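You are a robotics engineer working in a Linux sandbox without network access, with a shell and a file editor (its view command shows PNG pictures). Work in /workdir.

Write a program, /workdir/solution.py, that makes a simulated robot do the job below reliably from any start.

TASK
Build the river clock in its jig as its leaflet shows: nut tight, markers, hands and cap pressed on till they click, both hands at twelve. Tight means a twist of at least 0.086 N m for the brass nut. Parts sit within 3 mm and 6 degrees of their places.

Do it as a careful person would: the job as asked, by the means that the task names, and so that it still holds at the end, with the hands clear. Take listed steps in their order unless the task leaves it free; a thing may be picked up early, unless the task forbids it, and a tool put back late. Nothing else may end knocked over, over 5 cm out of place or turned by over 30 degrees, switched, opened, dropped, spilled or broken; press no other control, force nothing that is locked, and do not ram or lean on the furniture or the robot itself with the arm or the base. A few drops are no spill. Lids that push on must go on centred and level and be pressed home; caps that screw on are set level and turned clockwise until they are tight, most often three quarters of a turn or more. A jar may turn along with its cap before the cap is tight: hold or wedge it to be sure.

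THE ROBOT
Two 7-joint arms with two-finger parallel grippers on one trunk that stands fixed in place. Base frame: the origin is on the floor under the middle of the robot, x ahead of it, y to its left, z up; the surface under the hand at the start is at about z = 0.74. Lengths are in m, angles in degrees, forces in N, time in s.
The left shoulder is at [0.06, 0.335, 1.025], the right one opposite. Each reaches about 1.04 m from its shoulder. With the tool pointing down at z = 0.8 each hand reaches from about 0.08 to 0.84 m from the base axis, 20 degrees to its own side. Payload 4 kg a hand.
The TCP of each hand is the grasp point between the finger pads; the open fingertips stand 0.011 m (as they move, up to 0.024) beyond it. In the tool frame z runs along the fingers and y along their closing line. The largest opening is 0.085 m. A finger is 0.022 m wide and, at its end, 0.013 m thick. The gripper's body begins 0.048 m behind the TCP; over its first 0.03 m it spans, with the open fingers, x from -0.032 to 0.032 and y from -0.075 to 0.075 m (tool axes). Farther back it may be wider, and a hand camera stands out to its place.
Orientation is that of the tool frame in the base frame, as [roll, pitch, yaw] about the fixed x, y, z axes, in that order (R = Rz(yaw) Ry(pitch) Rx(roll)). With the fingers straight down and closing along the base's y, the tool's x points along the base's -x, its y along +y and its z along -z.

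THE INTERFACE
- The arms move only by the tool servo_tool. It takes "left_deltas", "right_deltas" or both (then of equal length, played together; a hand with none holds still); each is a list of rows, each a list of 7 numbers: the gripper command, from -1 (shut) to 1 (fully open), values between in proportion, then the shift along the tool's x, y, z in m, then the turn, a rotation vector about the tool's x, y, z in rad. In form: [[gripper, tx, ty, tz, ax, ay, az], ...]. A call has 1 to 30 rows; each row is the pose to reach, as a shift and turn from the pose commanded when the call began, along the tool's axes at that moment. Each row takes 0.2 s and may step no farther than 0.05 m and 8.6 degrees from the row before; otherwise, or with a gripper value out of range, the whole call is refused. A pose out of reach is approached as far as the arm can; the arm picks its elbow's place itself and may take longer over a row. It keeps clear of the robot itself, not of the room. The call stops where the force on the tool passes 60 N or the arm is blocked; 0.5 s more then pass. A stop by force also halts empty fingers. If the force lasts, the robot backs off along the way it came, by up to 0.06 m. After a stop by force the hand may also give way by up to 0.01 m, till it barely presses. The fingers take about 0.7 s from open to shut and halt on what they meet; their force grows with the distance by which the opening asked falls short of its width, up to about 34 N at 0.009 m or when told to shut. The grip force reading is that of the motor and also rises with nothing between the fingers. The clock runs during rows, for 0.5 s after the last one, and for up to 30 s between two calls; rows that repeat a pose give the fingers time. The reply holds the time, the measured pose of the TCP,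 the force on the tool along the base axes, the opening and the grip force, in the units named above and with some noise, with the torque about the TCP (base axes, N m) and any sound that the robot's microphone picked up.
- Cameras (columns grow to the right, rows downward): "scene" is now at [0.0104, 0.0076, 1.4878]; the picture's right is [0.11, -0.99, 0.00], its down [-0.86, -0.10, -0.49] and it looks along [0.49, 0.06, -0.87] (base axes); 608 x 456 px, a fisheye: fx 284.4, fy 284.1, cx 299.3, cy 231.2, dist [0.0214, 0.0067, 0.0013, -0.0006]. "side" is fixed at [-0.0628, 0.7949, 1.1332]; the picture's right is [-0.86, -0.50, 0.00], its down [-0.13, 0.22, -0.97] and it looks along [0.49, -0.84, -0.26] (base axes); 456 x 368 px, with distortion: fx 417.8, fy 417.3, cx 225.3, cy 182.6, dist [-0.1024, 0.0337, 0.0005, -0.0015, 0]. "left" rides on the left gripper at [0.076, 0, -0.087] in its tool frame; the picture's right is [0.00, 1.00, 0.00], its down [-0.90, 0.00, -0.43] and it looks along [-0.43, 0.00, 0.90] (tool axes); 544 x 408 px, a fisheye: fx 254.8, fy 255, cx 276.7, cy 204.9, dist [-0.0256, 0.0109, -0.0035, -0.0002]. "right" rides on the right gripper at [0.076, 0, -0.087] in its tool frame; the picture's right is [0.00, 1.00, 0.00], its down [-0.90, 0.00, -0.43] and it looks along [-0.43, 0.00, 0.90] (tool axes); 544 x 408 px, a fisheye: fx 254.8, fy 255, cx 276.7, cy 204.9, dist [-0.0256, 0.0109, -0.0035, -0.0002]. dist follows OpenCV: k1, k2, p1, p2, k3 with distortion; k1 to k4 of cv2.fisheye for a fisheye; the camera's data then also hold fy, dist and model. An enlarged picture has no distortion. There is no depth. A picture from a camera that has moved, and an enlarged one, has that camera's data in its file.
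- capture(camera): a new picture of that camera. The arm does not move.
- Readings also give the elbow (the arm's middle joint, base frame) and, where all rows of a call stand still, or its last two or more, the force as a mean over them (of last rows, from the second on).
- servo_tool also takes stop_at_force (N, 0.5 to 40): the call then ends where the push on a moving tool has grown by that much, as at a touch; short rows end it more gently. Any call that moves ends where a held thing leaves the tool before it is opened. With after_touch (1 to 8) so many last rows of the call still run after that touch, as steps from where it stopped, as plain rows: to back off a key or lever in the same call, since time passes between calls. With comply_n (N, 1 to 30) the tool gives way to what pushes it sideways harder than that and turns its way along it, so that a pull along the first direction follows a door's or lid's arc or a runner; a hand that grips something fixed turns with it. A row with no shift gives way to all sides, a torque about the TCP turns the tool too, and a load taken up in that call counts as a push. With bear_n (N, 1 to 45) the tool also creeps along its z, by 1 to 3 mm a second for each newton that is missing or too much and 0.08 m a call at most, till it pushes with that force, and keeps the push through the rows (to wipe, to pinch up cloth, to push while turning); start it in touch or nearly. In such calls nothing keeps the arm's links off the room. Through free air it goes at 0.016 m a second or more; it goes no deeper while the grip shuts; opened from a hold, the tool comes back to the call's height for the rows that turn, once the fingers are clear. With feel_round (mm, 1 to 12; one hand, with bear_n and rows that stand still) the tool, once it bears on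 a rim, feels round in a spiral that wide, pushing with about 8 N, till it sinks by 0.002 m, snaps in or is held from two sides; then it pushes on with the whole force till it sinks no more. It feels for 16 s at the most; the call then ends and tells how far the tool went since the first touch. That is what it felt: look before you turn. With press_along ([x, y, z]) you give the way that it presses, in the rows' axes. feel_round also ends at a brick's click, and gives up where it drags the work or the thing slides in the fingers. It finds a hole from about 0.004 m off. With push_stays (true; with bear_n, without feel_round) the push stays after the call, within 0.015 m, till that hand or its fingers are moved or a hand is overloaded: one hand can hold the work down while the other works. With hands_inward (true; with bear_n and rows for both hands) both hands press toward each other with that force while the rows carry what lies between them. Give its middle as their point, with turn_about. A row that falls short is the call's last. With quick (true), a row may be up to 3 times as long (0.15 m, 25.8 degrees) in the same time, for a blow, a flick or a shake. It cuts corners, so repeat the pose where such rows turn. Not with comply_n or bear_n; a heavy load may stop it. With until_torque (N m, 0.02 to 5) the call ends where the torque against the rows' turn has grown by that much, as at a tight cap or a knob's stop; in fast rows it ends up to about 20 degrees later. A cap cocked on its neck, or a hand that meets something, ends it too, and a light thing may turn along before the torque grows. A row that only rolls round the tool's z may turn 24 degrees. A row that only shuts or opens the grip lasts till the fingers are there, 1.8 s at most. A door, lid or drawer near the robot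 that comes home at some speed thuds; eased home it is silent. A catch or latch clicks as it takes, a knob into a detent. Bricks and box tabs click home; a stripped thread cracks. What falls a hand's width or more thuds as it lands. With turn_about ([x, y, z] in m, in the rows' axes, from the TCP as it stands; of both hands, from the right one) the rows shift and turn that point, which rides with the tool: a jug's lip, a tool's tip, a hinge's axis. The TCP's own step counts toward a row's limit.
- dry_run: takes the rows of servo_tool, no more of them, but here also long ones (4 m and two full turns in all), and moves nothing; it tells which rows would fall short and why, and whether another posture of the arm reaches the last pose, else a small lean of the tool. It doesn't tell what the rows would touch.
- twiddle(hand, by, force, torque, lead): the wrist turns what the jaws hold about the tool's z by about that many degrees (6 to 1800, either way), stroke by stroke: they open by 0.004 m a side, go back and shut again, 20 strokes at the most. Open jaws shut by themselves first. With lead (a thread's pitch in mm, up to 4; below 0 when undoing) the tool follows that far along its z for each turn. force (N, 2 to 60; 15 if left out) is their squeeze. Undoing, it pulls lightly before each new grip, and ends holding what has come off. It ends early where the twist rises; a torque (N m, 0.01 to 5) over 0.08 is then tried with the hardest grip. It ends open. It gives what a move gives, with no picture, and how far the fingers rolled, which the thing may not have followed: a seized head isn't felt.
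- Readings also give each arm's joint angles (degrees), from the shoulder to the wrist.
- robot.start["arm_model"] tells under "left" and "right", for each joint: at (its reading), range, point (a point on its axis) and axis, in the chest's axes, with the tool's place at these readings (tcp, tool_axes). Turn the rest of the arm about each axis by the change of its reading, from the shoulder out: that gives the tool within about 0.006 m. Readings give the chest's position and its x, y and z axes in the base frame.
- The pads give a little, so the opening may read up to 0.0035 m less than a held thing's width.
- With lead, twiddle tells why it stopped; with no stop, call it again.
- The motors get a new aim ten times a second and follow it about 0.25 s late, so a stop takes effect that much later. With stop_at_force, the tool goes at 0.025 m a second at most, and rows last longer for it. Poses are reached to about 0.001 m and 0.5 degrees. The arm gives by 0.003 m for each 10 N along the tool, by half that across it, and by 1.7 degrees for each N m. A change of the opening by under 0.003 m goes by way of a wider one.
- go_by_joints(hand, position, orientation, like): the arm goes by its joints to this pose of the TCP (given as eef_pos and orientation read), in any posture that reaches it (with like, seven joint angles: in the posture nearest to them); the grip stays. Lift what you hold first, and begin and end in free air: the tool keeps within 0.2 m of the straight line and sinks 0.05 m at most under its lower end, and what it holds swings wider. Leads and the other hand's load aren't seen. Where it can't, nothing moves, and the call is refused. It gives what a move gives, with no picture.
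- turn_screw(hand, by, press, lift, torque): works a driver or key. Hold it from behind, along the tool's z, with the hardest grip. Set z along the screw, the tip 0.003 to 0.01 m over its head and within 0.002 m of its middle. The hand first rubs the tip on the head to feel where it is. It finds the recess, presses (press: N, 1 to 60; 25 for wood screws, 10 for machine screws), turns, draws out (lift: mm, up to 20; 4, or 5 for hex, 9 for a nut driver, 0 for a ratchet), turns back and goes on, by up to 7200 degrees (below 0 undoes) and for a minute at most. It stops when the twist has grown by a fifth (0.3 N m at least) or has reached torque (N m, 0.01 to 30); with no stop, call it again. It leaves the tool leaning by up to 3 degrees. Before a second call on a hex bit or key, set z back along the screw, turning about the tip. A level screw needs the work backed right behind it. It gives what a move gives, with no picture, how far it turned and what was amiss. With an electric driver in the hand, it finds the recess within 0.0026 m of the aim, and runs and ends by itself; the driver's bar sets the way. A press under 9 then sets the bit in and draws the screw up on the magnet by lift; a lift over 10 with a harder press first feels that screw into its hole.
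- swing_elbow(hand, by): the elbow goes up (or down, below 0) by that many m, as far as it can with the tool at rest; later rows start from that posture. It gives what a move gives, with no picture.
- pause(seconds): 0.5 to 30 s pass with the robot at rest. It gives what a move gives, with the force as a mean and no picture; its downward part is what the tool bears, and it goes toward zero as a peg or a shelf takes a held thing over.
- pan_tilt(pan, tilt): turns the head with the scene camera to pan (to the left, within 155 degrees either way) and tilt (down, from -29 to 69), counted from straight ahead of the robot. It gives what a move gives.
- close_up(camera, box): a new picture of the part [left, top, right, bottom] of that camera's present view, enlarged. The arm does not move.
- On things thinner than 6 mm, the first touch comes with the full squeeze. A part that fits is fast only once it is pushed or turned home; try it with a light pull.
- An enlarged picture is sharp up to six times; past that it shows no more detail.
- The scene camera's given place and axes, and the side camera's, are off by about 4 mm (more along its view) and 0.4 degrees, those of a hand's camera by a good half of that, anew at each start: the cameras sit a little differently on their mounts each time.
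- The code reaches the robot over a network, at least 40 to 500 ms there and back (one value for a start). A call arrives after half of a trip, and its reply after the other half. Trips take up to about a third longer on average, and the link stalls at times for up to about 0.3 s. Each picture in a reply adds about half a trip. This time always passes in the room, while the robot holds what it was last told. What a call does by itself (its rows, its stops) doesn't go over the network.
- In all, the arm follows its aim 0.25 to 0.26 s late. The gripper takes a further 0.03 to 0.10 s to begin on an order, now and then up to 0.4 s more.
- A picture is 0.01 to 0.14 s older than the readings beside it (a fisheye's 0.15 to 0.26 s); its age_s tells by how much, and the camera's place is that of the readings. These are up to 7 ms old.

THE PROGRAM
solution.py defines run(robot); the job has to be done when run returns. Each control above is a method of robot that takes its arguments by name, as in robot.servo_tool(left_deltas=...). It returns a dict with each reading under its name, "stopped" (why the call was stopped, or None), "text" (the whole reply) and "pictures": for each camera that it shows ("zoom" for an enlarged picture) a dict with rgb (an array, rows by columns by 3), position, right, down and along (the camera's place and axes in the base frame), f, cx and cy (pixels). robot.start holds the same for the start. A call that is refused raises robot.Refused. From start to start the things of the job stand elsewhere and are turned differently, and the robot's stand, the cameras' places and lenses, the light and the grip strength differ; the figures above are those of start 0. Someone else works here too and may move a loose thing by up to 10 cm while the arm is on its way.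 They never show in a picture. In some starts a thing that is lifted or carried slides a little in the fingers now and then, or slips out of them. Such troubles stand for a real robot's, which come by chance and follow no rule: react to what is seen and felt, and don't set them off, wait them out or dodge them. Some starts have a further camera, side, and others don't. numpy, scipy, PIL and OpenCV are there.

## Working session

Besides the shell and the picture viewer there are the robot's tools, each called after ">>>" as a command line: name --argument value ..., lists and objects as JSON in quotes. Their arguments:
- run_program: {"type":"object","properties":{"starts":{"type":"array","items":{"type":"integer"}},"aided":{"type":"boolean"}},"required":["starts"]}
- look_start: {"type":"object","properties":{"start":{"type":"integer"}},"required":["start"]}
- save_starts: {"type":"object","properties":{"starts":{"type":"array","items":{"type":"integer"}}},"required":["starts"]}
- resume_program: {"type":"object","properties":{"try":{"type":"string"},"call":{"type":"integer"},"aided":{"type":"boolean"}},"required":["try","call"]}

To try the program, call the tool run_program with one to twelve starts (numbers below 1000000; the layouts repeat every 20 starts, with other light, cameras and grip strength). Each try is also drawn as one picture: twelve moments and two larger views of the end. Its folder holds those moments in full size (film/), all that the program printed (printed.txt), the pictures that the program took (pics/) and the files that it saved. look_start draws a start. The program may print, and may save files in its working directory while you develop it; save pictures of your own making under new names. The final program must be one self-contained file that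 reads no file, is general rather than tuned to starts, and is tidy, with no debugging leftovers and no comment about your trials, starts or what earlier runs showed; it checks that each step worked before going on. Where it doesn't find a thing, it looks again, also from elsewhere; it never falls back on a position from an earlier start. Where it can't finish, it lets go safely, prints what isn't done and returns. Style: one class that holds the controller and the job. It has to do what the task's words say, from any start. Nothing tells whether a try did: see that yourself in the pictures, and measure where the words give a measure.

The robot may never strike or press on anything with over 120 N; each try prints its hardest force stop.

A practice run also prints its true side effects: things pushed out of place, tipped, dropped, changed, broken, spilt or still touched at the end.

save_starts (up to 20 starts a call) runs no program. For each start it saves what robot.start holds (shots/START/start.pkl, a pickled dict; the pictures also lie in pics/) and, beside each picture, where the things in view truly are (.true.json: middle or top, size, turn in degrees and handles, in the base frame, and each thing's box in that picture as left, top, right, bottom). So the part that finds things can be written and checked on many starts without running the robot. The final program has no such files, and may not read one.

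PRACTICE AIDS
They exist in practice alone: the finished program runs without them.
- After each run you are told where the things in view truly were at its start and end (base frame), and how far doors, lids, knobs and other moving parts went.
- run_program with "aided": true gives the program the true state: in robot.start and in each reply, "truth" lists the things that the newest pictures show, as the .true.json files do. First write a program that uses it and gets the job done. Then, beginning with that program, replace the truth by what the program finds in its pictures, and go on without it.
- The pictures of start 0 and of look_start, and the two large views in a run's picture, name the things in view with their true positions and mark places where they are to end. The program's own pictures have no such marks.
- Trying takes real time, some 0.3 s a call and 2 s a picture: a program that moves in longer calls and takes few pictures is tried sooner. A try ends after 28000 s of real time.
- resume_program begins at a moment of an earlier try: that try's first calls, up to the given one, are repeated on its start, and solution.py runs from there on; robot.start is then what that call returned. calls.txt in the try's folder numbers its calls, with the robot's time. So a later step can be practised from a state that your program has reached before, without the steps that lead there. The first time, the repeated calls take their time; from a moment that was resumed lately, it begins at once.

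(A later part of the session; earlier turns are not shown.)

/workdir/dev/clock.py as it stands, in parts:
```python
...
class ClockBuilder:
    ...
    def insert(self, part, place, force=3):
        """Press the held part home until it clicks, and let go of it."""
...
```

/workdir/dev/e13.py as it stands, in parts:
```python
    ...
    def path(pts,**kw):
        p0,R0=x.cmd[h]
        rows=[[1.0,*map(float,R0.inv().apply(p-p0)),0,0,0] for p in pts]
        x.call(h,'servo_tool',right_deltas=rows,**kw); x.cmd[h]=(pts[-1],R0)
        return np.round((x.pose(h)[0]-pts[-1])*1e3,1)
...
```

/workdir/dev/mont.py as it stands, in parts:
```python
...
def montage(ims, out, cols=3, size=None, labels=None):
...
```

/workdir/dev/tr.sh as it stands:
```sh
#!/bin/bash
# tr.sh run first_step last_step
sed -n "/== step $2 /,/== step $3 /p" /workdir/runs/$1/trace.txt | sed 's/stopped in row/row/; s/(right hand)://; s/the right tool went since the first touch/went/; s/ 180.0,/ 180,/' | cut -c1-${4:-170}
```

>>> run_program --starts '[7,8,9]' --aided true

```text
start 7: the program ran to its end; ended at 1348 s after 563 calls; force stops 0; side effects: none; picture: runs/042_start7/film.png
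truly, at the start (base frame, m): clock movement middle [0.373, 0.248, 0.772], turned -78.0 degrees; river dial middle [0.552, 0.374, 0.799], turned -110.0 degrees; rubber washer middle [0.643, -0.115, 0.757], turned -101.0 degrees; steel washer middle [0.58, -0.103, 0.757], turned -101.0 degrees; brass hour marker middle [0.406, -0.086, 0.755], turned -99.0 degrees; maple hour marker middle [0.401, -0.124, 0.755], turned -99.0 degrees; maple hour marker middle [0.395, -0.161, 0.755], turned -99.0 degrees; brass hour marker middle [0.389, -0.199, 0.755], turned -99.0 degrees; maple hour marker middle [0.384, -0.236, 0.755], turned -99.0 degrees; maple hour marker middle [0.378, -0.274, 0.755], turned -99.0 degrees; brass hour marker middle [0.448, -0.092, 0.755], turned -99.0 degrees; maple hour marker middle [0.442, -0.13, 0.755], turned -99.0 degrees; maple hour marker middle [0.436, -0.168, 0.755], turned -99.0 degrees; brass hour marker middle [0.431, -0.205, 0.755], turned -99.0 degrees; maple hour marker middle [0.425, -0.243, 0.755], turned -99.0 degrees; maple hour marker middle [0.419, -0.28, 0.755], turned -99.0 degrees
truly, at the end (base frame, m): clock movement middle [0.464, 0.07, 0.821], turned -90.0 degrees; river dial middle [0.47, 0.07, 0.817], turned -90.0 degrees; rubber washer middle [0.465, 0.07, 0.806], turned -134.0 degrees; steel washer middle [0.465, 0.07, 0.827], turned -127.0 degrees; brass hour marker middle [0.464, 0.133, 0.824], turned -98.0 degrees; maple hour marker middle [0.497, 0.015, 0.824], turned -100.0 degrees; maple hour marker middle [0.433, 0.124, 0.824], turned -100.0 degrees; brass hour marker middle [0.465, 0.007, 0.824], turned -99.0 degrees; maple hour marker middle [0.496, 0.124, 0.824], turned -100.0 degrees; maple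 hour marker middle [0.519, 0.038, 0.824], turned -99.0 degrees; brass hour marker middle [0.528, 0.07, 0.824], turned -144.0 degrees; maple hour marker middle [0.434, 0.015, 0.824], turned -99.0 degrees; maple hour marker middle [0.41, 0.038, 0.824], turned -101.0 degrees; brass hour marker middle [0.402, 0.069, 0.824], turned -98.0 degrees; maple hour marker middle [0.41, 0.101, 0.824], turned -100.0 degrees; maple hour marker middle [0.519, 0.101, 0.824], turned -99.0 degrees
marker 12: it didn't go down to its seat
marker 12: it slipped out of the fingers
marker 12: the right arm: stopped in row 10 (right hand): the held thing left the tool; the commanded pose is now the measured one
hour hand: it doesn't point to twelve
hour hand: it doesn't point to twelve
hour hand: it doesn't point to twelve
hour hand: it doesn't point to twelve
hour hand: it doesn't point to twelve
hour hand: it doesn't point to twelve
hour hand: it doesn't point to twelve
hour hand: it doesn't point to twelve
Not done: hour hand, minute hand, cap
t 1348.3 calls 563

start 8: the program ran to its end; ended at 376 s after 182 calls; force stops 0; side effects: none; picture: runs/042_start8/film.png
truly, at the start (base frame, m): clock movement middle [0.359, 0.274, 0.772], turned -77.0 degrees; river dial middle [0.534, 0.337, 0.799], turned -65.0 degrees; rubber washer middle [0.632, -0.119, 0.757], turned -94.0 degrees; steel washer middle [0.568, -0.115, 0.757], turned -94.0 degrees; brass hour marker middle [0.403, -0.109, 0.755], turned -99.0 degrees; maple hour marker middle [0.398, -0.147, 0.755], turned -99.0 degrees; maple hour marker middle [0.392, -0.184, 0.755], turned -99.0 degrees; brass hour marker middle [0.386, -0.222, 0.755], turned -99.0 degrees; maple hour marker middle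 [0.38, -0.259, 0.755], turned -99.0 degrees; maple hour marker middle [0.374, -0.297, 0.755], turned -99.0 degrees; brass hour marker middle [0.445, -0.116, 0.755], turned -99.0 degrees; maple hour marker middle [0.439, -0.153, 0.755], turned -99.0 degrees; maple hour marker middle [0.433, -0.191, 0.755], turned -99.0 degrees; brass hour marker middle [0.427, -0.228, 0.755], turned -99.0 degrees; maple hour marker middle [0.422, -0.266, 0.755], turned -99.0 degrees; maple hour marker middle [0.416, -0.303, 0.755], turned -99.0 degrees
truly, at the end (base frame, m): clock movement middle [0.458, 0.058, 0.827], turned -91.0 degrees; river dial middle [0.464, 0.058, 0.823], turned -93.0 degrees; rubber washer middle [0.458, 0.058, 0.812], turned -120.0 degrees; steel washer middle [0.568, -0.115, 0.757], turned -94.0 degrees; brass hour marker middle [0.403, -0.109, 0.755], turned -99.0 degrees; maple hour marker middle [0.398, -0.147, 0.755], turned -99.0 degrees; maple hour marker middle [0.392, -0.184, 0.755], turned -99.0 degrees; brass hour marker middle [0.386, -0.222, 0.755], turned -99.0 degrees; maple hour marker middle [0.38, -0.259, 0.755], turned -99.0 degrees; maple hour marker middle [0.374, -0.297, 0.755], turned -99.0 degrees; brass hour marker middle [0.445, -0.116, 0.755], turned -99.0 degrees; maple hour marker middle [0.439, -0.153, 0.755], turned -99.0 degrees; maple hour marker middle [0.433, -0.191, 0.755], turned -99.0 degrees; brass hour marker middle [0.427, -0.228, 0.755], turned -99.0 degrees; maple hour marker middle [0.422, -0.266, 0.755], turned -99.0 degrees; maple hour marker middle [0.416, -0.303, 0.755], turned -99.0 degrees
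dial: it isn't seen between the hands
dial: it isn't to be seen
dial: it isn't to be seen
dial: it isn't to be seen
dial: it isn't to be seen
dial: it isn't to be seen
dial: it isn't to be seen
dial: it isn't to be seen
Not done: dial, dial check, steel washer, nut, dial check, marker 12, marker 3, marker 6, marker 9, marker 4, marker 5, marker 7, marker 8, marker 10, marker 11, marker 1, marker 2, dial check, hour hand, minute hand, cap
t 375.5 calls 182

start 9: the program ran to its end; ended at 1258 s after 551 calls; force stops 0; side effects: none; picture: runs/042_start9/film.png
truly, at the start (base frame, m): clock movement middle [0.378, 0.217, 0.772], turned -106.0 degrees; river dial middle [0.572, 0.303, 0.799], turned -122.0 degrees; rubber washer middle [0.616, -0.14, 0.757], turned -83.0 degrees; steel washer middle [0.553, -0.148, 0.757], turned -83.0 degrees; brass hour marker middle [0.404, -0.128, 0.755], turned -90.0 degrees; maple hour marker middle [0.404, -0.166, 0.755], turned -90.0 degrees; maple hour marker middle [0.404, -0.204, 0.755], turned -90.0 degrees; brass hour marker middle [0.404, -0.242, 0.755], turned -90.0 degrees; maple hour marker middle [0.404, -0.28, 0.755], turned -90.0 degrees; maple hour marker middle [0.404, -0.318, 0.755], turned -90.0 degrees; brass hour marker middle [0.446, -0.128, 0.755], turned -90.0 degrees; maple hour marker middle [0.446, -0.166, 0.755], turned -90.0 degrees; maple hour marker middle [0.446, -0.204, 0.755], turned -90.0 degrees; brass hour marker middle [0.446, -0.242, 0.755], turned -90.0 degrees; maple hour marker middle [0.446, -0.28, 0.755], turned -90.0 degrees; maple hour marker middle [0.446, -0.318, 0.755], turned -90.0 degrees
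truly, at the end (base frame, m): clock movement middle [0.466, 0.055, 0.829], turned -61.0 degrees; river dial middle [0.471, 0.057, 0.824], turned -61.0 degrees; rubber washer middle [0.465, 0.054, 0.815], turned -88.0 degrees; steel washer middle [0.466, 0.056, 0.835], turned -79.0 degrees; brass hour marker middle [0.497, 0.0, 0.834], turned -59.0 degrees; maple hour marker middle [0.41, -0.165, 0.755], turned -97.0 degrees; maple hour marker middle [0.465, -0.008, 0.836], turned -60.0 degrees; brass hour marker middle [0.522, 0.085, 0.827], turned -61.0 degrees; maple hour marker middle [0.404, 0.057, 0.838], turned -63.0 degrees; maple hour marker middle [0.406, -0.317, 0.755], turned -92.0 degrees; brass hour marker middle [0.411, 0.025, 0.838], turned -60.0 degrees; maple hour marker middle [0.502, 0.318, 0.745], turned 39.0 degrees; maple hour marker middle [0.451, -0.204, 0.755], turned -92.0 degrees; brass hour marker middle [0.436, 0.11, 0.831], turned -61.0 degrees; maple hour marker middle [0.434, 0.002, 0.838], turned -60.0 degrees; maple hour marker middle [0.413, 0.088, 0.834], turned -63.0 degrees
marker 7: the right arm: stopped in row 1 (right hand): the held thing left the tool; the commanded pose is now the measured one
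marker 10: it didn't click
marker 10: the fingers missed it
marker 10: the fingers met something on their way down
marker 10: the right arm: stopped in row 1 (right hand): the held thing left the tool; the commanded pose is now the measured one
marker 10: the right arm: stopped in row 7 (right hand): the held thing left the tool; the commanded pose is now the measured one
marker 10: the fingers missed it
marker 10: the fingers missed it
marker 10: the right arm: stopped in row 5 (right hand): the held thing left the tool; the commanded pose is now the measured one
Not done: marker 10, marker 11, marker 1, marker 2, dial check, hour hand, minute hand, cap
t 1257.7 calls 551
```

```bash
cd /workdir && dev/tr.sh 042_start8 1 5 200 | head -120
```

```text
== step 1 movement after call 14
    FIT#4 spot_movement score 0.34 at [594.2 -273.1 740.0] yaw 86.5 d [10.9 5.6 0.0] -0.6
    FIT#5 spot_movement score 0.70 at [355.0 271.3 740.0] yaw 13.4 d [-2.1 -2.3 0.0] 0.0
    FIT#6 fit_dial<spot_dial score 0.36 at [525.9 334.5 808.0] yaw 0.0 d [-1.9 -1.5 0.0] 0.0
    FIT#7 fit_dial<spot_dial score 0.41 at [524.9 334.7 808.0] yaw 25.3 d [-1.0 0.2 0.0] 25.3
15 t26.4 settle<travel l [356.4 271.7 839.6] 179.7,0.0,-76.7 F[-1.0 1.0 -1.0] op75.5
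    FIT#8 fetch_movement score 0.63 at [359.7 273.5 740.0] yaw 12.6 d [4.6 2.2 0.0] -0.8
17 t31.2 settle<fetch_movement l [358.6 273.3 769.0] 179.6,0.0,-77.3 F[-0.1 0.5 -0.8] op75.5
18 t33.0 grip<take l [359.3 273.4 768.5] 179.7,0.0,-77.3 F[0.1 0.0 0.5] op56.3
19 t34.8 shift<fetch_movement l [360.6 273.8 790.4] 179.7,-0.1,-77.3 F[-0.1 -0.6 -0.6] op56.3
20 t36.8 rise<bring l [360.0 272.9 859.0] 179.7,0.0,-77.3 F[1.1 -0.5 -0.2] op56.3
22 t41.8 settle<bring l [465.1 70.2 855.8] 179.7,0.1,-90.2 F[-1.0 -0.9 -0.4] op56.3
23 t43.7 settle<set_movement l [465.5 69.3 835.4] 179.7,0.1,-90.2 F[-0.2 -0.5 -1.1] op56.3
24 t44.9 lower<set_movement l [464.1 68.5 827.2] 179.7,0.2,-90.2 F[0.3 -0.4 -0.4] op56.3
25 t48.6 bear<lower l [464.6 69.0 818.4] 179.7,0.0,-90.1 F[-1.3 1.0 5.1] op56.3
27 t50.6 grip<set_movement l [464.3 68.5 816.8] 179.8,0.1,-90.1 F[0.9 -0.2 0.0] op67.8
28 t52.7 rise<park l [463.1 68.5 917.2] 179.9,0.1,-90.2 F[0.0 -0.9 -0.3] op67.8
30 t57.5 park<set_movement l [399.4 517.7 1040.7] 179.8,0.1,-90.2 F[-0.4 0.0 0.1] op67.8
== step 2 movement check after call 30
31 t61.0 settle<travel r [464.7 -7.4 920.0] 179.9,0.1,90.0 F[0.4 -0.3 -0.3] op85.1
33 t62.5 grip<calibrate r [464.7 -7.4 920.4] 180.1,-0.1,90.0 F[-0.2 0.3 0.6] op60.4
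    FIT#9 calibrate score 0.42 at [-1.6 -0.2 1.4] yaw 0.0 d [-1.6 -0.2 1.4] 0.0
35 t64.5 grip<calibrate r [464.7 -7.4 920.3] 180.1,-0.1,90.0 F[1.0 0.0 0.1] op30.5
    FIT#10 calibrate score 0.39 at [-2.0 -0.3 1.6] yaw 0.0 d [-2.0 -0.3 1.6] 0.0
    FIT#11 check_movement score 0.68 at [463.6 70.1 789.0] yaw 0.3 d [-0.5 1.8 0.0] 0.4
38 t68.5 park<head_views r [450.9 -270.0 1040.2] 179.8,-0.3,90.1 F[0.0 0.3 -0.1] op30.5
== step 3 rubber washer after call 41
42 t74.5 settle<travel r [633.8 -119.9 810.7] 179.9,-0.3,119.8 F[0.8 -0.2 0.5] op39.1
    FIT#12 see<grasp score 0.46 at [630.4 -119.0 756.0] yaw 120.0 d [-2.3 1.2 0.0] 0.0
44 t77.6 settle<grasp r [631.2 -118.8 774.3] 179.9,-0.3,119.8 F[0.2 0.3 -0.1] op39.1
45 t78.7 grip<take r [631.2 -118.8 774.4] 179.9,-0.3,119.8 F[0.8 -0.2 0.0] op27.3
46 t80.2 rise<bring r [631.3 -120.7 792.3] 179.9,-0.3,119.8 F[0.0 0.7 0.3] op27.3
48 t86.6 settle<bring r [463.4 70.3 882.6] 180.1,-0.1,90.1 F[-0.6 -0.6 -0.3] op27.3
    FIT#13 see<offer score 0.32 at [462.4 69.4 864.2] yaw 90.0 d [-0.9 -1.0 0.0] 0.0
50 t88.4 lower<set_washer r [465.6 70.1 875.9] 180,-0.1,90.1 F[0.0 0.5 0.9] op27.3
51 t92.1 bear<lower r [463.9 69.7 855.2] 180.1,-0.1,90.1 F[0.3 0.1 0.1] op27.3
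53 t96.8 bear<lower r [465.2 70.9 838.4] 180.1,-0.1,90.1 F[0.6 -0.4 0.3] op27.3
55 t101.5 bear<lower r [465.7 70.2 828.4] 180,-0.1,90.1 F[0.0 0.0 2.8] op27.3
57 t103.5 grip<release r [465.6 70.0 828.3] 180.2,-0.1,90.0 F[-0.1 -0.6 0.1] op33.8
58 t105.2 rise<confirm r [465.0 72.4 882.8] 180.1,-0.1,90.0 F[0.0 -1.0 0.6] op33.8
60 t108.0 settle<confirm r [464.5 69.7 887.9] 180.2,-0.1,90.0 F[0.5 -0.5 0.5] op48.3
    FIT#14 see<confirm score 0.35 at [463.1 70.1 805.0] yaw 90.0 d [-0.5 0.0 0.0] 0.0
== step 4 dial after call 61
    FIT#15 fit_dial<spot_dial score 0.37 at [525.1 334.6 808.0] yaw 0.0 d [-2.6 -1.5 0.0] 0.0
    FIT#16 fit_dial<spot_dial score 0.41 at [524.8 334.6 808.0] yaw 25.5 d [-0.2 0.0 0.0] 25.5
62 t111.7 rise<park r [461.1 71.2 915.2] 180.1,-0.1,90.3 F[0.6 0.8 -0.3] op48.3
64 t116.1 park<fetch_dial r [451.6 -266.9 1040.7] 180.2,0.0,90.2 F[-0.1 -0.2 0.3] op48.3
65 t119.7 settle<travel l [524.2 411.1 937.9] 179.9,0.1,-90.0 F[-0.2 0.0 -0.2] op35.2
    FIT#17 fit_dial<fetch_dial score 0.27 at [528.2 333.8 808.0] yaw 0.0 d [3.4 -0.7 0.0] 0.0
    FIT#18 fit_dial<fetch_dial score 0.38 at [527.9 334.1 808.0] yaw 24.7 d [-0.2 0.2 0.0] 24.7
67 t123.6 settle<fetch_dial l [558.4 445.6 933.4] 180,-21.8,-105.3 F[-0.2 0.1 0.3] op35.2
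68 t127.9 settle<fetch_dial r [499.2 223.8 931.5] 180,-22.0,74.7 F[-0.2 -0.8 0.0] op34.7
69 t130.0 carry_by<fetch_dial l [556.7 446.9 845.9] 180,-21.8,-105.3 F[0.2 0.2 -0.2] op35.2 | r [498.8 223.6 844.4] F[0.0 -0.6 -0.3]
    FIT#19 see_dial<fetch_dial score 0.39 at [528.3 336.3 808.8] yaw 25.1 d [0.4 2.2 0.7] 0.5
    FIT#20 see_dial<fetch_dial score 0.39 at [528.3 336.3 808.8] yaw 25.1 d [0.0 0.0 0.0] 0.0
71 t135.2 carry_by<fetch_dial l [557.8 443.4 800.9] 180,-21.8,-105.3 F[-0.1 -0.2 0.0] op35.2 | r [497.9 223.1 800.9] F[-0.5 0.3 0.5]
72 t137.7 carry_by<fetch_dial l [555.4 435.2 801.2] 179.9,-21.7,-105.1 F[1.5 2.3 -1.1] op35.2 | r [499.0 232.6 800.3] F[-0.5 -2.5 0.5]
73 t139.4 carry_by<squeeze l [556.5 434.7 802.4] 180.2,-21.4,-104.7 F[2.8 8.2 -0.4] op35.2 | r [500.3 235.5 800.3] F[-3.0 -7.9 0.4]
74 t140.9 carry_by<squeeze l [556.5 435.0 802.0] 180.3,-21.1,-104.7 F[2.9 10.2 -1.7] op35.7 | r [500.3 236.0 799.7] F[-3.7 -9.1 0.1]
75 t146.0 carry_by<carry_dial l [556.2 434.1 879.5] 180.3,-21.1,-104.6 F[4.8 9.7 -1.9] op35.7 | r [501.5 234.2 875.5] F[-3.4 -9.3 -1.8]
76 t152.7 carry_by<carry_dial l [531.0 149.5 878.4] 180.1,-21.4,-129.7 F[6.7 8.9 -1.6] op35.7 | r [397.1 -7.0 876.5] F[-6.3 -8.4 -2.3]
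    FIT#21 see_dial<carry_dial score 0.37 at [464.0 71.6 887.9] yaw -0.3 d [0.4 1.5 1.9] -0.2
    FIT#22 see_dial<carry_dial score 0.37 at [464.2 71.6 887.9] yaw -0.2 d [0.2 0.0 0.0] 0.2
78 t155.9 carry_by<set_dial l [530.6 147.1 879.6] 180.3,-21.4,-129.5 F[6.9 8.0 -2.3] op35.7 | r [396.7 -10.0 875.6] F[-6.6 -7.8 -0.8]
    FIT#23 see_dial<set_dial score 0.37 at [463.2 70.3 886.8] yaw 0.0 d [-0.4 0.2 -1.1] 0.1
    FIT#24 see_dial<set_dial score 0.37 at [463.2 70.3 886.8] yaw 0.0 d [0.0 0.0 0.0] 0.0
80 t161.0 carry_by<set_dial l [530.0 149.5 850.9] 180.3,-21.5,-129.5 F[6.0 6.3 -1.7] op35.5 | r [397.2 -10.0 847.5] F[-6.5 -6.2 -1.6]
81 t167.7 sway_down<set_dial l [530.8 148.5 839.7] 180.2,-21.4,-129.7 F[7.4 8.4 -1.4] op35.6 | r [395.5 -7.9 835.8] F[-7.0 -7.8 -1.9]
    FIT#25 see_dial<set_dial score 0.39 at [462.3 69.4 847.2] yaw 0.0 d [-0.9 -0.9 -5.3] 0.0
    FIT#26 see_dial<set_dial score 0.39 at [462.3 69.4 847.2] yaw 0.0 d [0.0 0.0 0.0] 0.0
83 t171.2 sway_down<set_dial l [530.3 147.9 829.4] 180.2,-21.4,-129.4 F[6.2 6.5 -2.7] op34.9 | r [395.5 -8.6 826.3] F[-5.0 -6.2 -0.9]
    FIT#27 see_dial<set_dial score 0.22 at [461.0 71.4 838.4] yaw -1.8 d [-1.3 2.1 -3.4] -1.8
    FIT#28 see_dial<set_dial score 0.22 at [461.0 71.4 838.4] yaw -1.8 d [0.0 0.0 0.0] 0.0
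85 t174.6 sway_down<set_dial l [529.4 147.4 818.8] 180.3,-21.4,-129.4 F[6.8 6.6 -1.5] op35.6 | r [399.1 -6.0 815.7] F[-3.2 -4.7 0.2]
    FIT#29 see_dial<set_dial score 0.10 at [457.2 74.1 831.6] yaw -7.8 d [-3.8 2.6 -1.3] -6.1
    FIT#30 see_dial<set_dial score 0.10 at [457.2 74.1 831.6] yaw -7.8 d [0.0 0.0 0.0] 0.0
!!  dial RuntimeError("it isn't seen between the hands")
    FIT#31 fit_dial<spot_dial score 0.37 at [525.1 334.6 808.0] yaw 0.0 d [-2.6 -1.5 0.0] 0.0
    FIT#32 fit_dial<spot_dial score 0.41 at [524.8 334.6 808.0] yaw 25.5 d [-0.2 0.0 0.0] 25.5
87 t180.1 rise<park r [400.0 -7.2 914.3] 180,-22.0,50.0 F[-0.3 0.3 0.7] op34.7
89 t182.1 lean<park r [399.8 -5.7 915.2] 180.1,-11.0,49.8 F[-0.4 -0.3 -0.4] op34.7
90 t183.2 lean<park r [402.3 -6.4 915.1] 179.8,-0.2,49.9 F[0.1 0.7 -0.4] op34.7
91 t185.5 park<fetch_dial r [451.7 -268.9 1043.4] 180.1,-0.2,90.4 F[1.3 -0.5 0.0] op34.7
92 t187.6 rise<travel l [525.4 142.6 915.2] 180.2,-22.1,-130.1 F[0.3 -0.1 -0.3] op35.4
94 t189.6 lean<travel l [525.2 142.4 915.5] 180,-11.3,-129.8 F[-0.7 0.2 0.8] op35.4
95 t190.7 lean<travel l [526.1 141.4 914.9] 180.1,-0.1,-129.8 F[0.6 -0.7 0.2] op35.4
96 t194.0 settle<travel l [524.2 410.1 939.8] 180,-0.1,-90.2 F[0.9 -0.2 0.5] op35.4
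    FIT#33 fit_dial<fetch_dial score 0.01 at [505.7 325.4 808.0] yaw 0.0 d [-19.1 -9.2 0.0] 0.0
    FIT#34 fit_dial<fetch_dial score 0.02 at [508.7 322.6 808.0] yaw -106.0 d [3.0 -2.8 0.0] -106.0
98 t197.5 park<head_views l [401.1 521.0 1041.3] 180.1,-0.1,-90.2 F[-1.1 -0.1 -0.4] op35.4
    FIT#35 fit_dial<spot_dial score 0.20 at [472.9 62.1 808.0] yaw 0.0 d [-5.1 3.0 0.0] 0.0
    FIT#36 fit_dial<spot_dial score 0.20 at [471.9 61.8 808.0] yaw 85.6 d [-1.0 -0.3 0.0] 85.6
    FIT#37 fit_dial<spot_dial score 0.20 at [510.2 51.9 758.0] yaw 0.0 d [-2.2 -11.2 0.0] 0.0
    FIT#38 fit_dial<spot_dial score 0.16 at [510.2 51.7 758.0] yaw -81.2 d [0.0 -0.3 0.0] -81.2
102 t205.6 settle<travel l [399.5 374.8 1049.5] 180,-0.1,-90.2 F[-0.1 0.9 0.6] op35.4
104 t209.5 settle<travel l [570.1 375.5 1049.3] 180.1,-0.1,-90.2 F[0.2 -0.3 0.3] op35.4
106 t212.9 settle<travel l [569.9 155.0 1048.5] 180,-0.1,-90.2 F[0.0 0.1 0.2] op35.4
108 t216.0 settle<travel l [398.7 154.9 1049.2] 180.1,-0.1,-90.2 F[0.8 -0.5 -0.3] op35.4
    FIT#39 fit_dial<spot_dial score 0.21 at [458.2 63.5 808.0] yaw 0.0 d [-3.7 8.3 0.0] 0.0
    FIT#40 fit_dial<spot_dial score 0.15 at [459.2 62.5 808.0] yaw 82.8 d [1.0 -1.0 0.0] 82.8
    FIT#41 fit_dial<spot_dial score 0.15 at [461.2 30.0 758.0] yaw 0.0 d [-4.9 -17.2 0.0] 0.0
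    FIT#42 fit_dial<spot_dial score 0.11 at [462.2 29.7 758.0] yaw -104.7 d [1.0 -0.3 0.0] -104.7
!!  dial RuntimeError("it isn't to be seen")
    FIT#43 fit_dial<spot_dial score 0.20 at [472.9 62.1 808.0] yaw 0.0 d [-5.1 3.0 0.0] 0.0
    FIT#44 fit_dial<spot_dial score 0.20 at [471.9 61.8 808.0] yaw 85.6 d [-1.0 -0.3 0.0] 85.6
    FIT#45 fit_dial<spot_dial score 0.20 at [510.2 51.9 758.0] yaw 0.0 d [-2.2 -11.2 0.0] 0.0
    FIT#46 fit_dial<spot_dial score 0.16 at [510.2 51.7 758.0] yaw -81.2 d [0.0 -0.3 0.0] -81.2
110 t224.9 park<head_views l [402.8 519.8 1036.6] 180.1,-0.1,-90.2 F[-0.1 -0.5 0.9] op35.4
    FIT#47 fit_dial<spot_dial score 0.19 at [472.9 61.5 808.0] yaw 0.0 d [-5.1 2.4 0.0] 0.0
    FIT#48 fit_dial<spot_dial score 0.19 at [471.9 62.0 808.0] yaw 85.6 d [-1.0 0.5 0.0] 85.6
    FIT#49 fit_dial<spot_dial score 0.20 at [510.2 52.3 758.0] yaw 0.0 d [-2.2 -10.9 0.0] 0.0
    FIT#50 fit_dial<spot_dial score 0.16 at [510.4 52.0 758.0] yaw -81.5 d [0.2 -0.3 0.0] -81.5
114 t233.5 settle<travel l [399.0 376.8 1048.9] 180.1,-0.1,-90.2 F[0.6 0.5 0.5] op35.4
116 t236.7 settle<travel l [569.4 377.3 1050.1] 180,-0.1,-90.2 F[-0.7 0.2 -0.3] op35.4
118 t240.0 settle<travel l [572.0 157.3 1048.5] 179.9,0.0,-90.0 F[0.2 0.2 0.5] op35.4
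120 t243.2 settle<travel l [399.2 155.4 1049.2] 179.9,0.0,-90.0 F[-0.5 0.6 0.0] op35.4
    FIT#51 fit_dial<spot_dial score 0.21 at [459.2 63.1 808.0] yaw 0.0 d [-3.4 7.9 0.0] 0.0
    FIT#52 fit_dial<spot_dial score 0.15 at [459.0 63.1 808.0] yaw 81.6 d [-0.2 0.0 0.0] 81.6
    FIT#53 fit_dial<spot_dial score 0.15 at [462.3 29.6 758.0] yaw 0.0 d [-4.9 -15.8 0.0] 0.0
    FIT#54 fit_dial<spot_dial score 0.10 at [460.5 29.9 758.0] yaw -120.0 d [-1.7 0.3 0.0] -120.0
```

View /workdir/runs/042_start8/film.png

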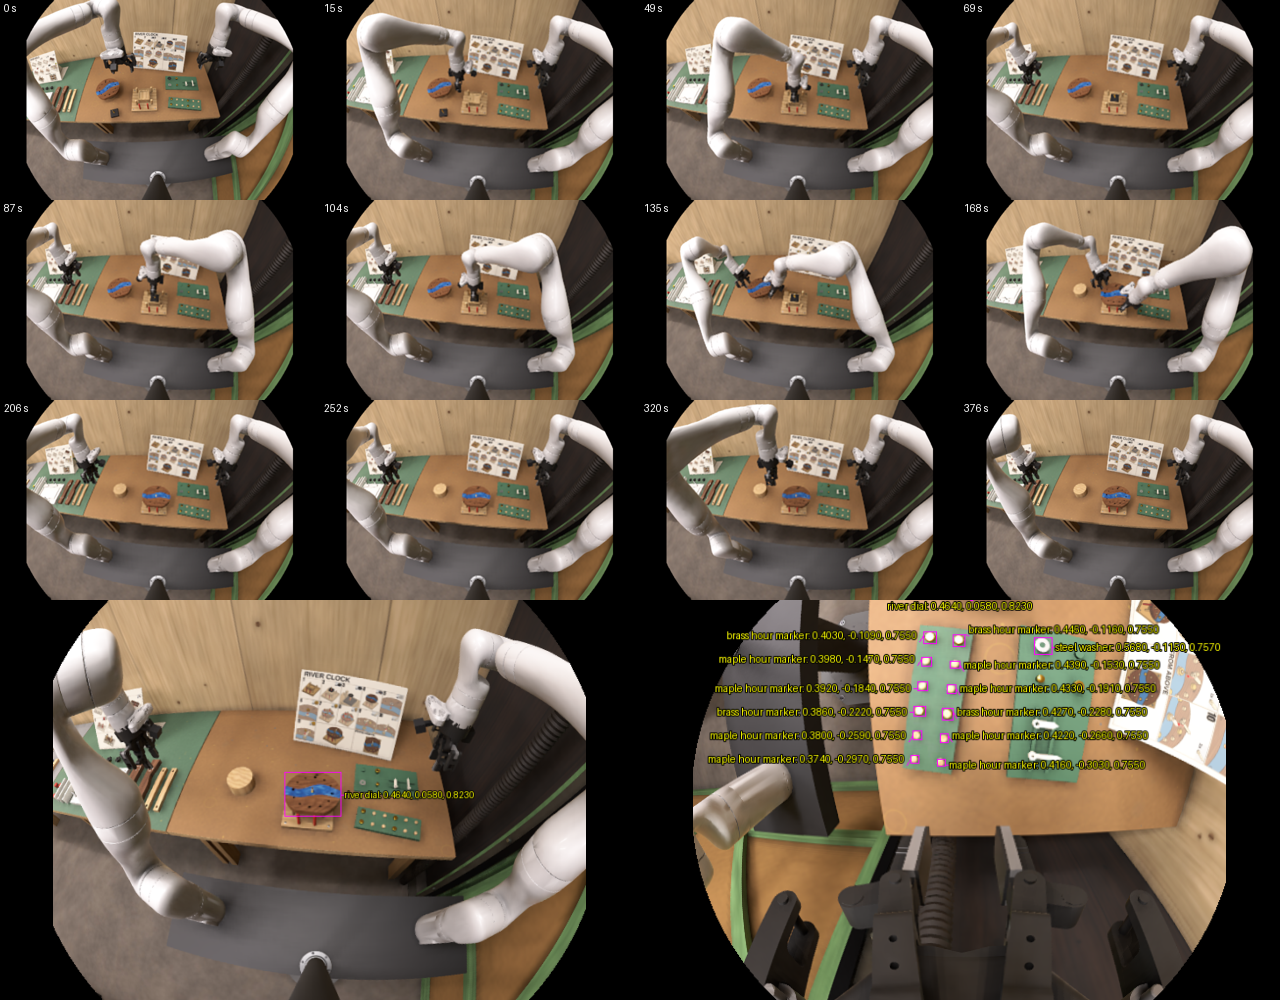

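```bash
cd /workdir && ls runs/042_start8/pics | sed -n 1,60p | tr '\n' ' '; cat dev/mont.py; cat dev/ov.py; grep -n "^8[0-9] " runs/042_start8/calls.txt | cut -c1-150
```

```text
000_left.json 000_left.png 000_right.json 000_right.png 000_scene.json 000_scene.png 000_side.json 000_side.png 005_scene.json 005_scene.png 006_zoom.json 006_zoom.png 007_zoom.json 007_zoom.png 008_zoom.json 008_zoom.png 011_zoom.json 011_zoom.png 013_zoom.json 013_zoom.png 015_zoom.json 015_zoom.png 016_zoom.json 016_zoom.png 019_zoom.json 019_zoom.png 039_zoom.json 039_zoom.png 041_zoom.json 041_zoom.png 044_zoom.json 044_zoom.png 045_zoom.json 045_zoom.png 048_zoom.json 048_zoom.png 049_zoom.json 049_zoom.png 050_zoom.json 050_zoom.png 053_zoom.json 053_zoom.png 061_zoom.json 061_zoom.png 076_zoom.json 076_zoom.png 083_zoom.json 083_zoom.png 088_zoom.json 088_zoom.png 097_zoom.json 097_zoom.png 100_zoom.json 100_zoom.png 104_zoom.json 104_zoom.png 106_zoom.json 106_zoom.png 108_zoom.json 108_zoom.png import sys, pickle, numpy as np, cv2
def montage(ims, out, cols=3, size=None, labels=None):
    ims=[np.ascontiguousarray(i) for i in ims]
    if size: ims=[cv2.resize(i,(size,int(size*i.shape[0]/i.shape[1])),interpolation=cv2.INTER_AREA) for i in ims]
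    H=max(i.shape[0] for i in ims); W=max(i.shape[1] for i in ims)
    rows=(len(ims)+cols-1)//cols
    M=np.zeros((rows*H,cols*W,3),np.uint8)
    for k,i in enumerate(ims):
        y,x=k//cols*H,k%cols*W
        M[y:y+i.shape[0],x:x+i.shape[1]]=i if i.ndim==3 else i[...,None]
        if labels: cv2.putText(M,str(labels[k]),(x+3,y+14),0,0.5,(255,255,0),1)
    cv2.imwrite(out,M[...,::-1])
if __name__=='__main__':
    log=pickle.load(open(sys.argv[1],'rb'))
    sel=[(i,t,p) for i,(t,p,_) in enumerate(log) if any(t.startswith(s) for s in sys.argv[2].split(','))]
    montage([p['rgb'] for _,t,p in sel],'/tmp/m.png',int(sys.argv[3]) if len(sys.argv)>3 else 3,int(sys.argv[4]) if len(sys.argv)>4 else None,[f'{i} {t}' for i,t,p in sel])
"""ov.py run pattern [cols] [size]: montage of the fit overlays"""
import sys,pickle,re,cv2,numpy as np,glob
sys.path.insert(0,'/workdir/dev')
from mont import montage
sel=[]
for d in sorted(glob.glob(f'/workdir/runs/{sys.argv[1]}')):
    sel+=[(d.split('start')[-1]+':'+n,b) for n,b in pickle.load(open(d+'/dev.pkl','rb'))['ov'] if re.search(sys.argv[2],n)]
print(len(sel))
montage([cv2.imdecode(np.frombuffer(b,'u1'),1)[...,::-1] for _,b in sel],'/tmp/m.png',int(sys.argv[3]) if len(sys.argv)>3 else 5,int(sys.argv[4]) if len(sys.argv)>4 else None,[n for n,_ in sel])
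80:80 161.0 s servo_tool
81:81 167.7 s servo_tool
82:82 167.9 s close_up
83:83 171.2 s servo_tool
84:84 171.3 s close_up
85:85 174.6 s servo_tool
86:86 174.8 s close_up
87:87 180.1 s servo_tool
88:88 181.0 s go_by_joints
89:89 182.1 s servo_tool
```

```bash
cd /workdir && python3 - <<'E'
import sys; sys.path.insert(0,'dev')
from mont import montage
import cv2
ims=[cv2.imread(f'runs/042_start8/pics/{n}_zoom.png')[...,::-1] for n in ('100','104','106','108')]
print([i.shape for i in ims])
montage(ims,'/tmp/m.png',2,640,['100','104','106','108'])
E
```

```text
[(544, 544, 3), (544, 544, 3), (544, 544, 3), (544, 544, 3)]
```

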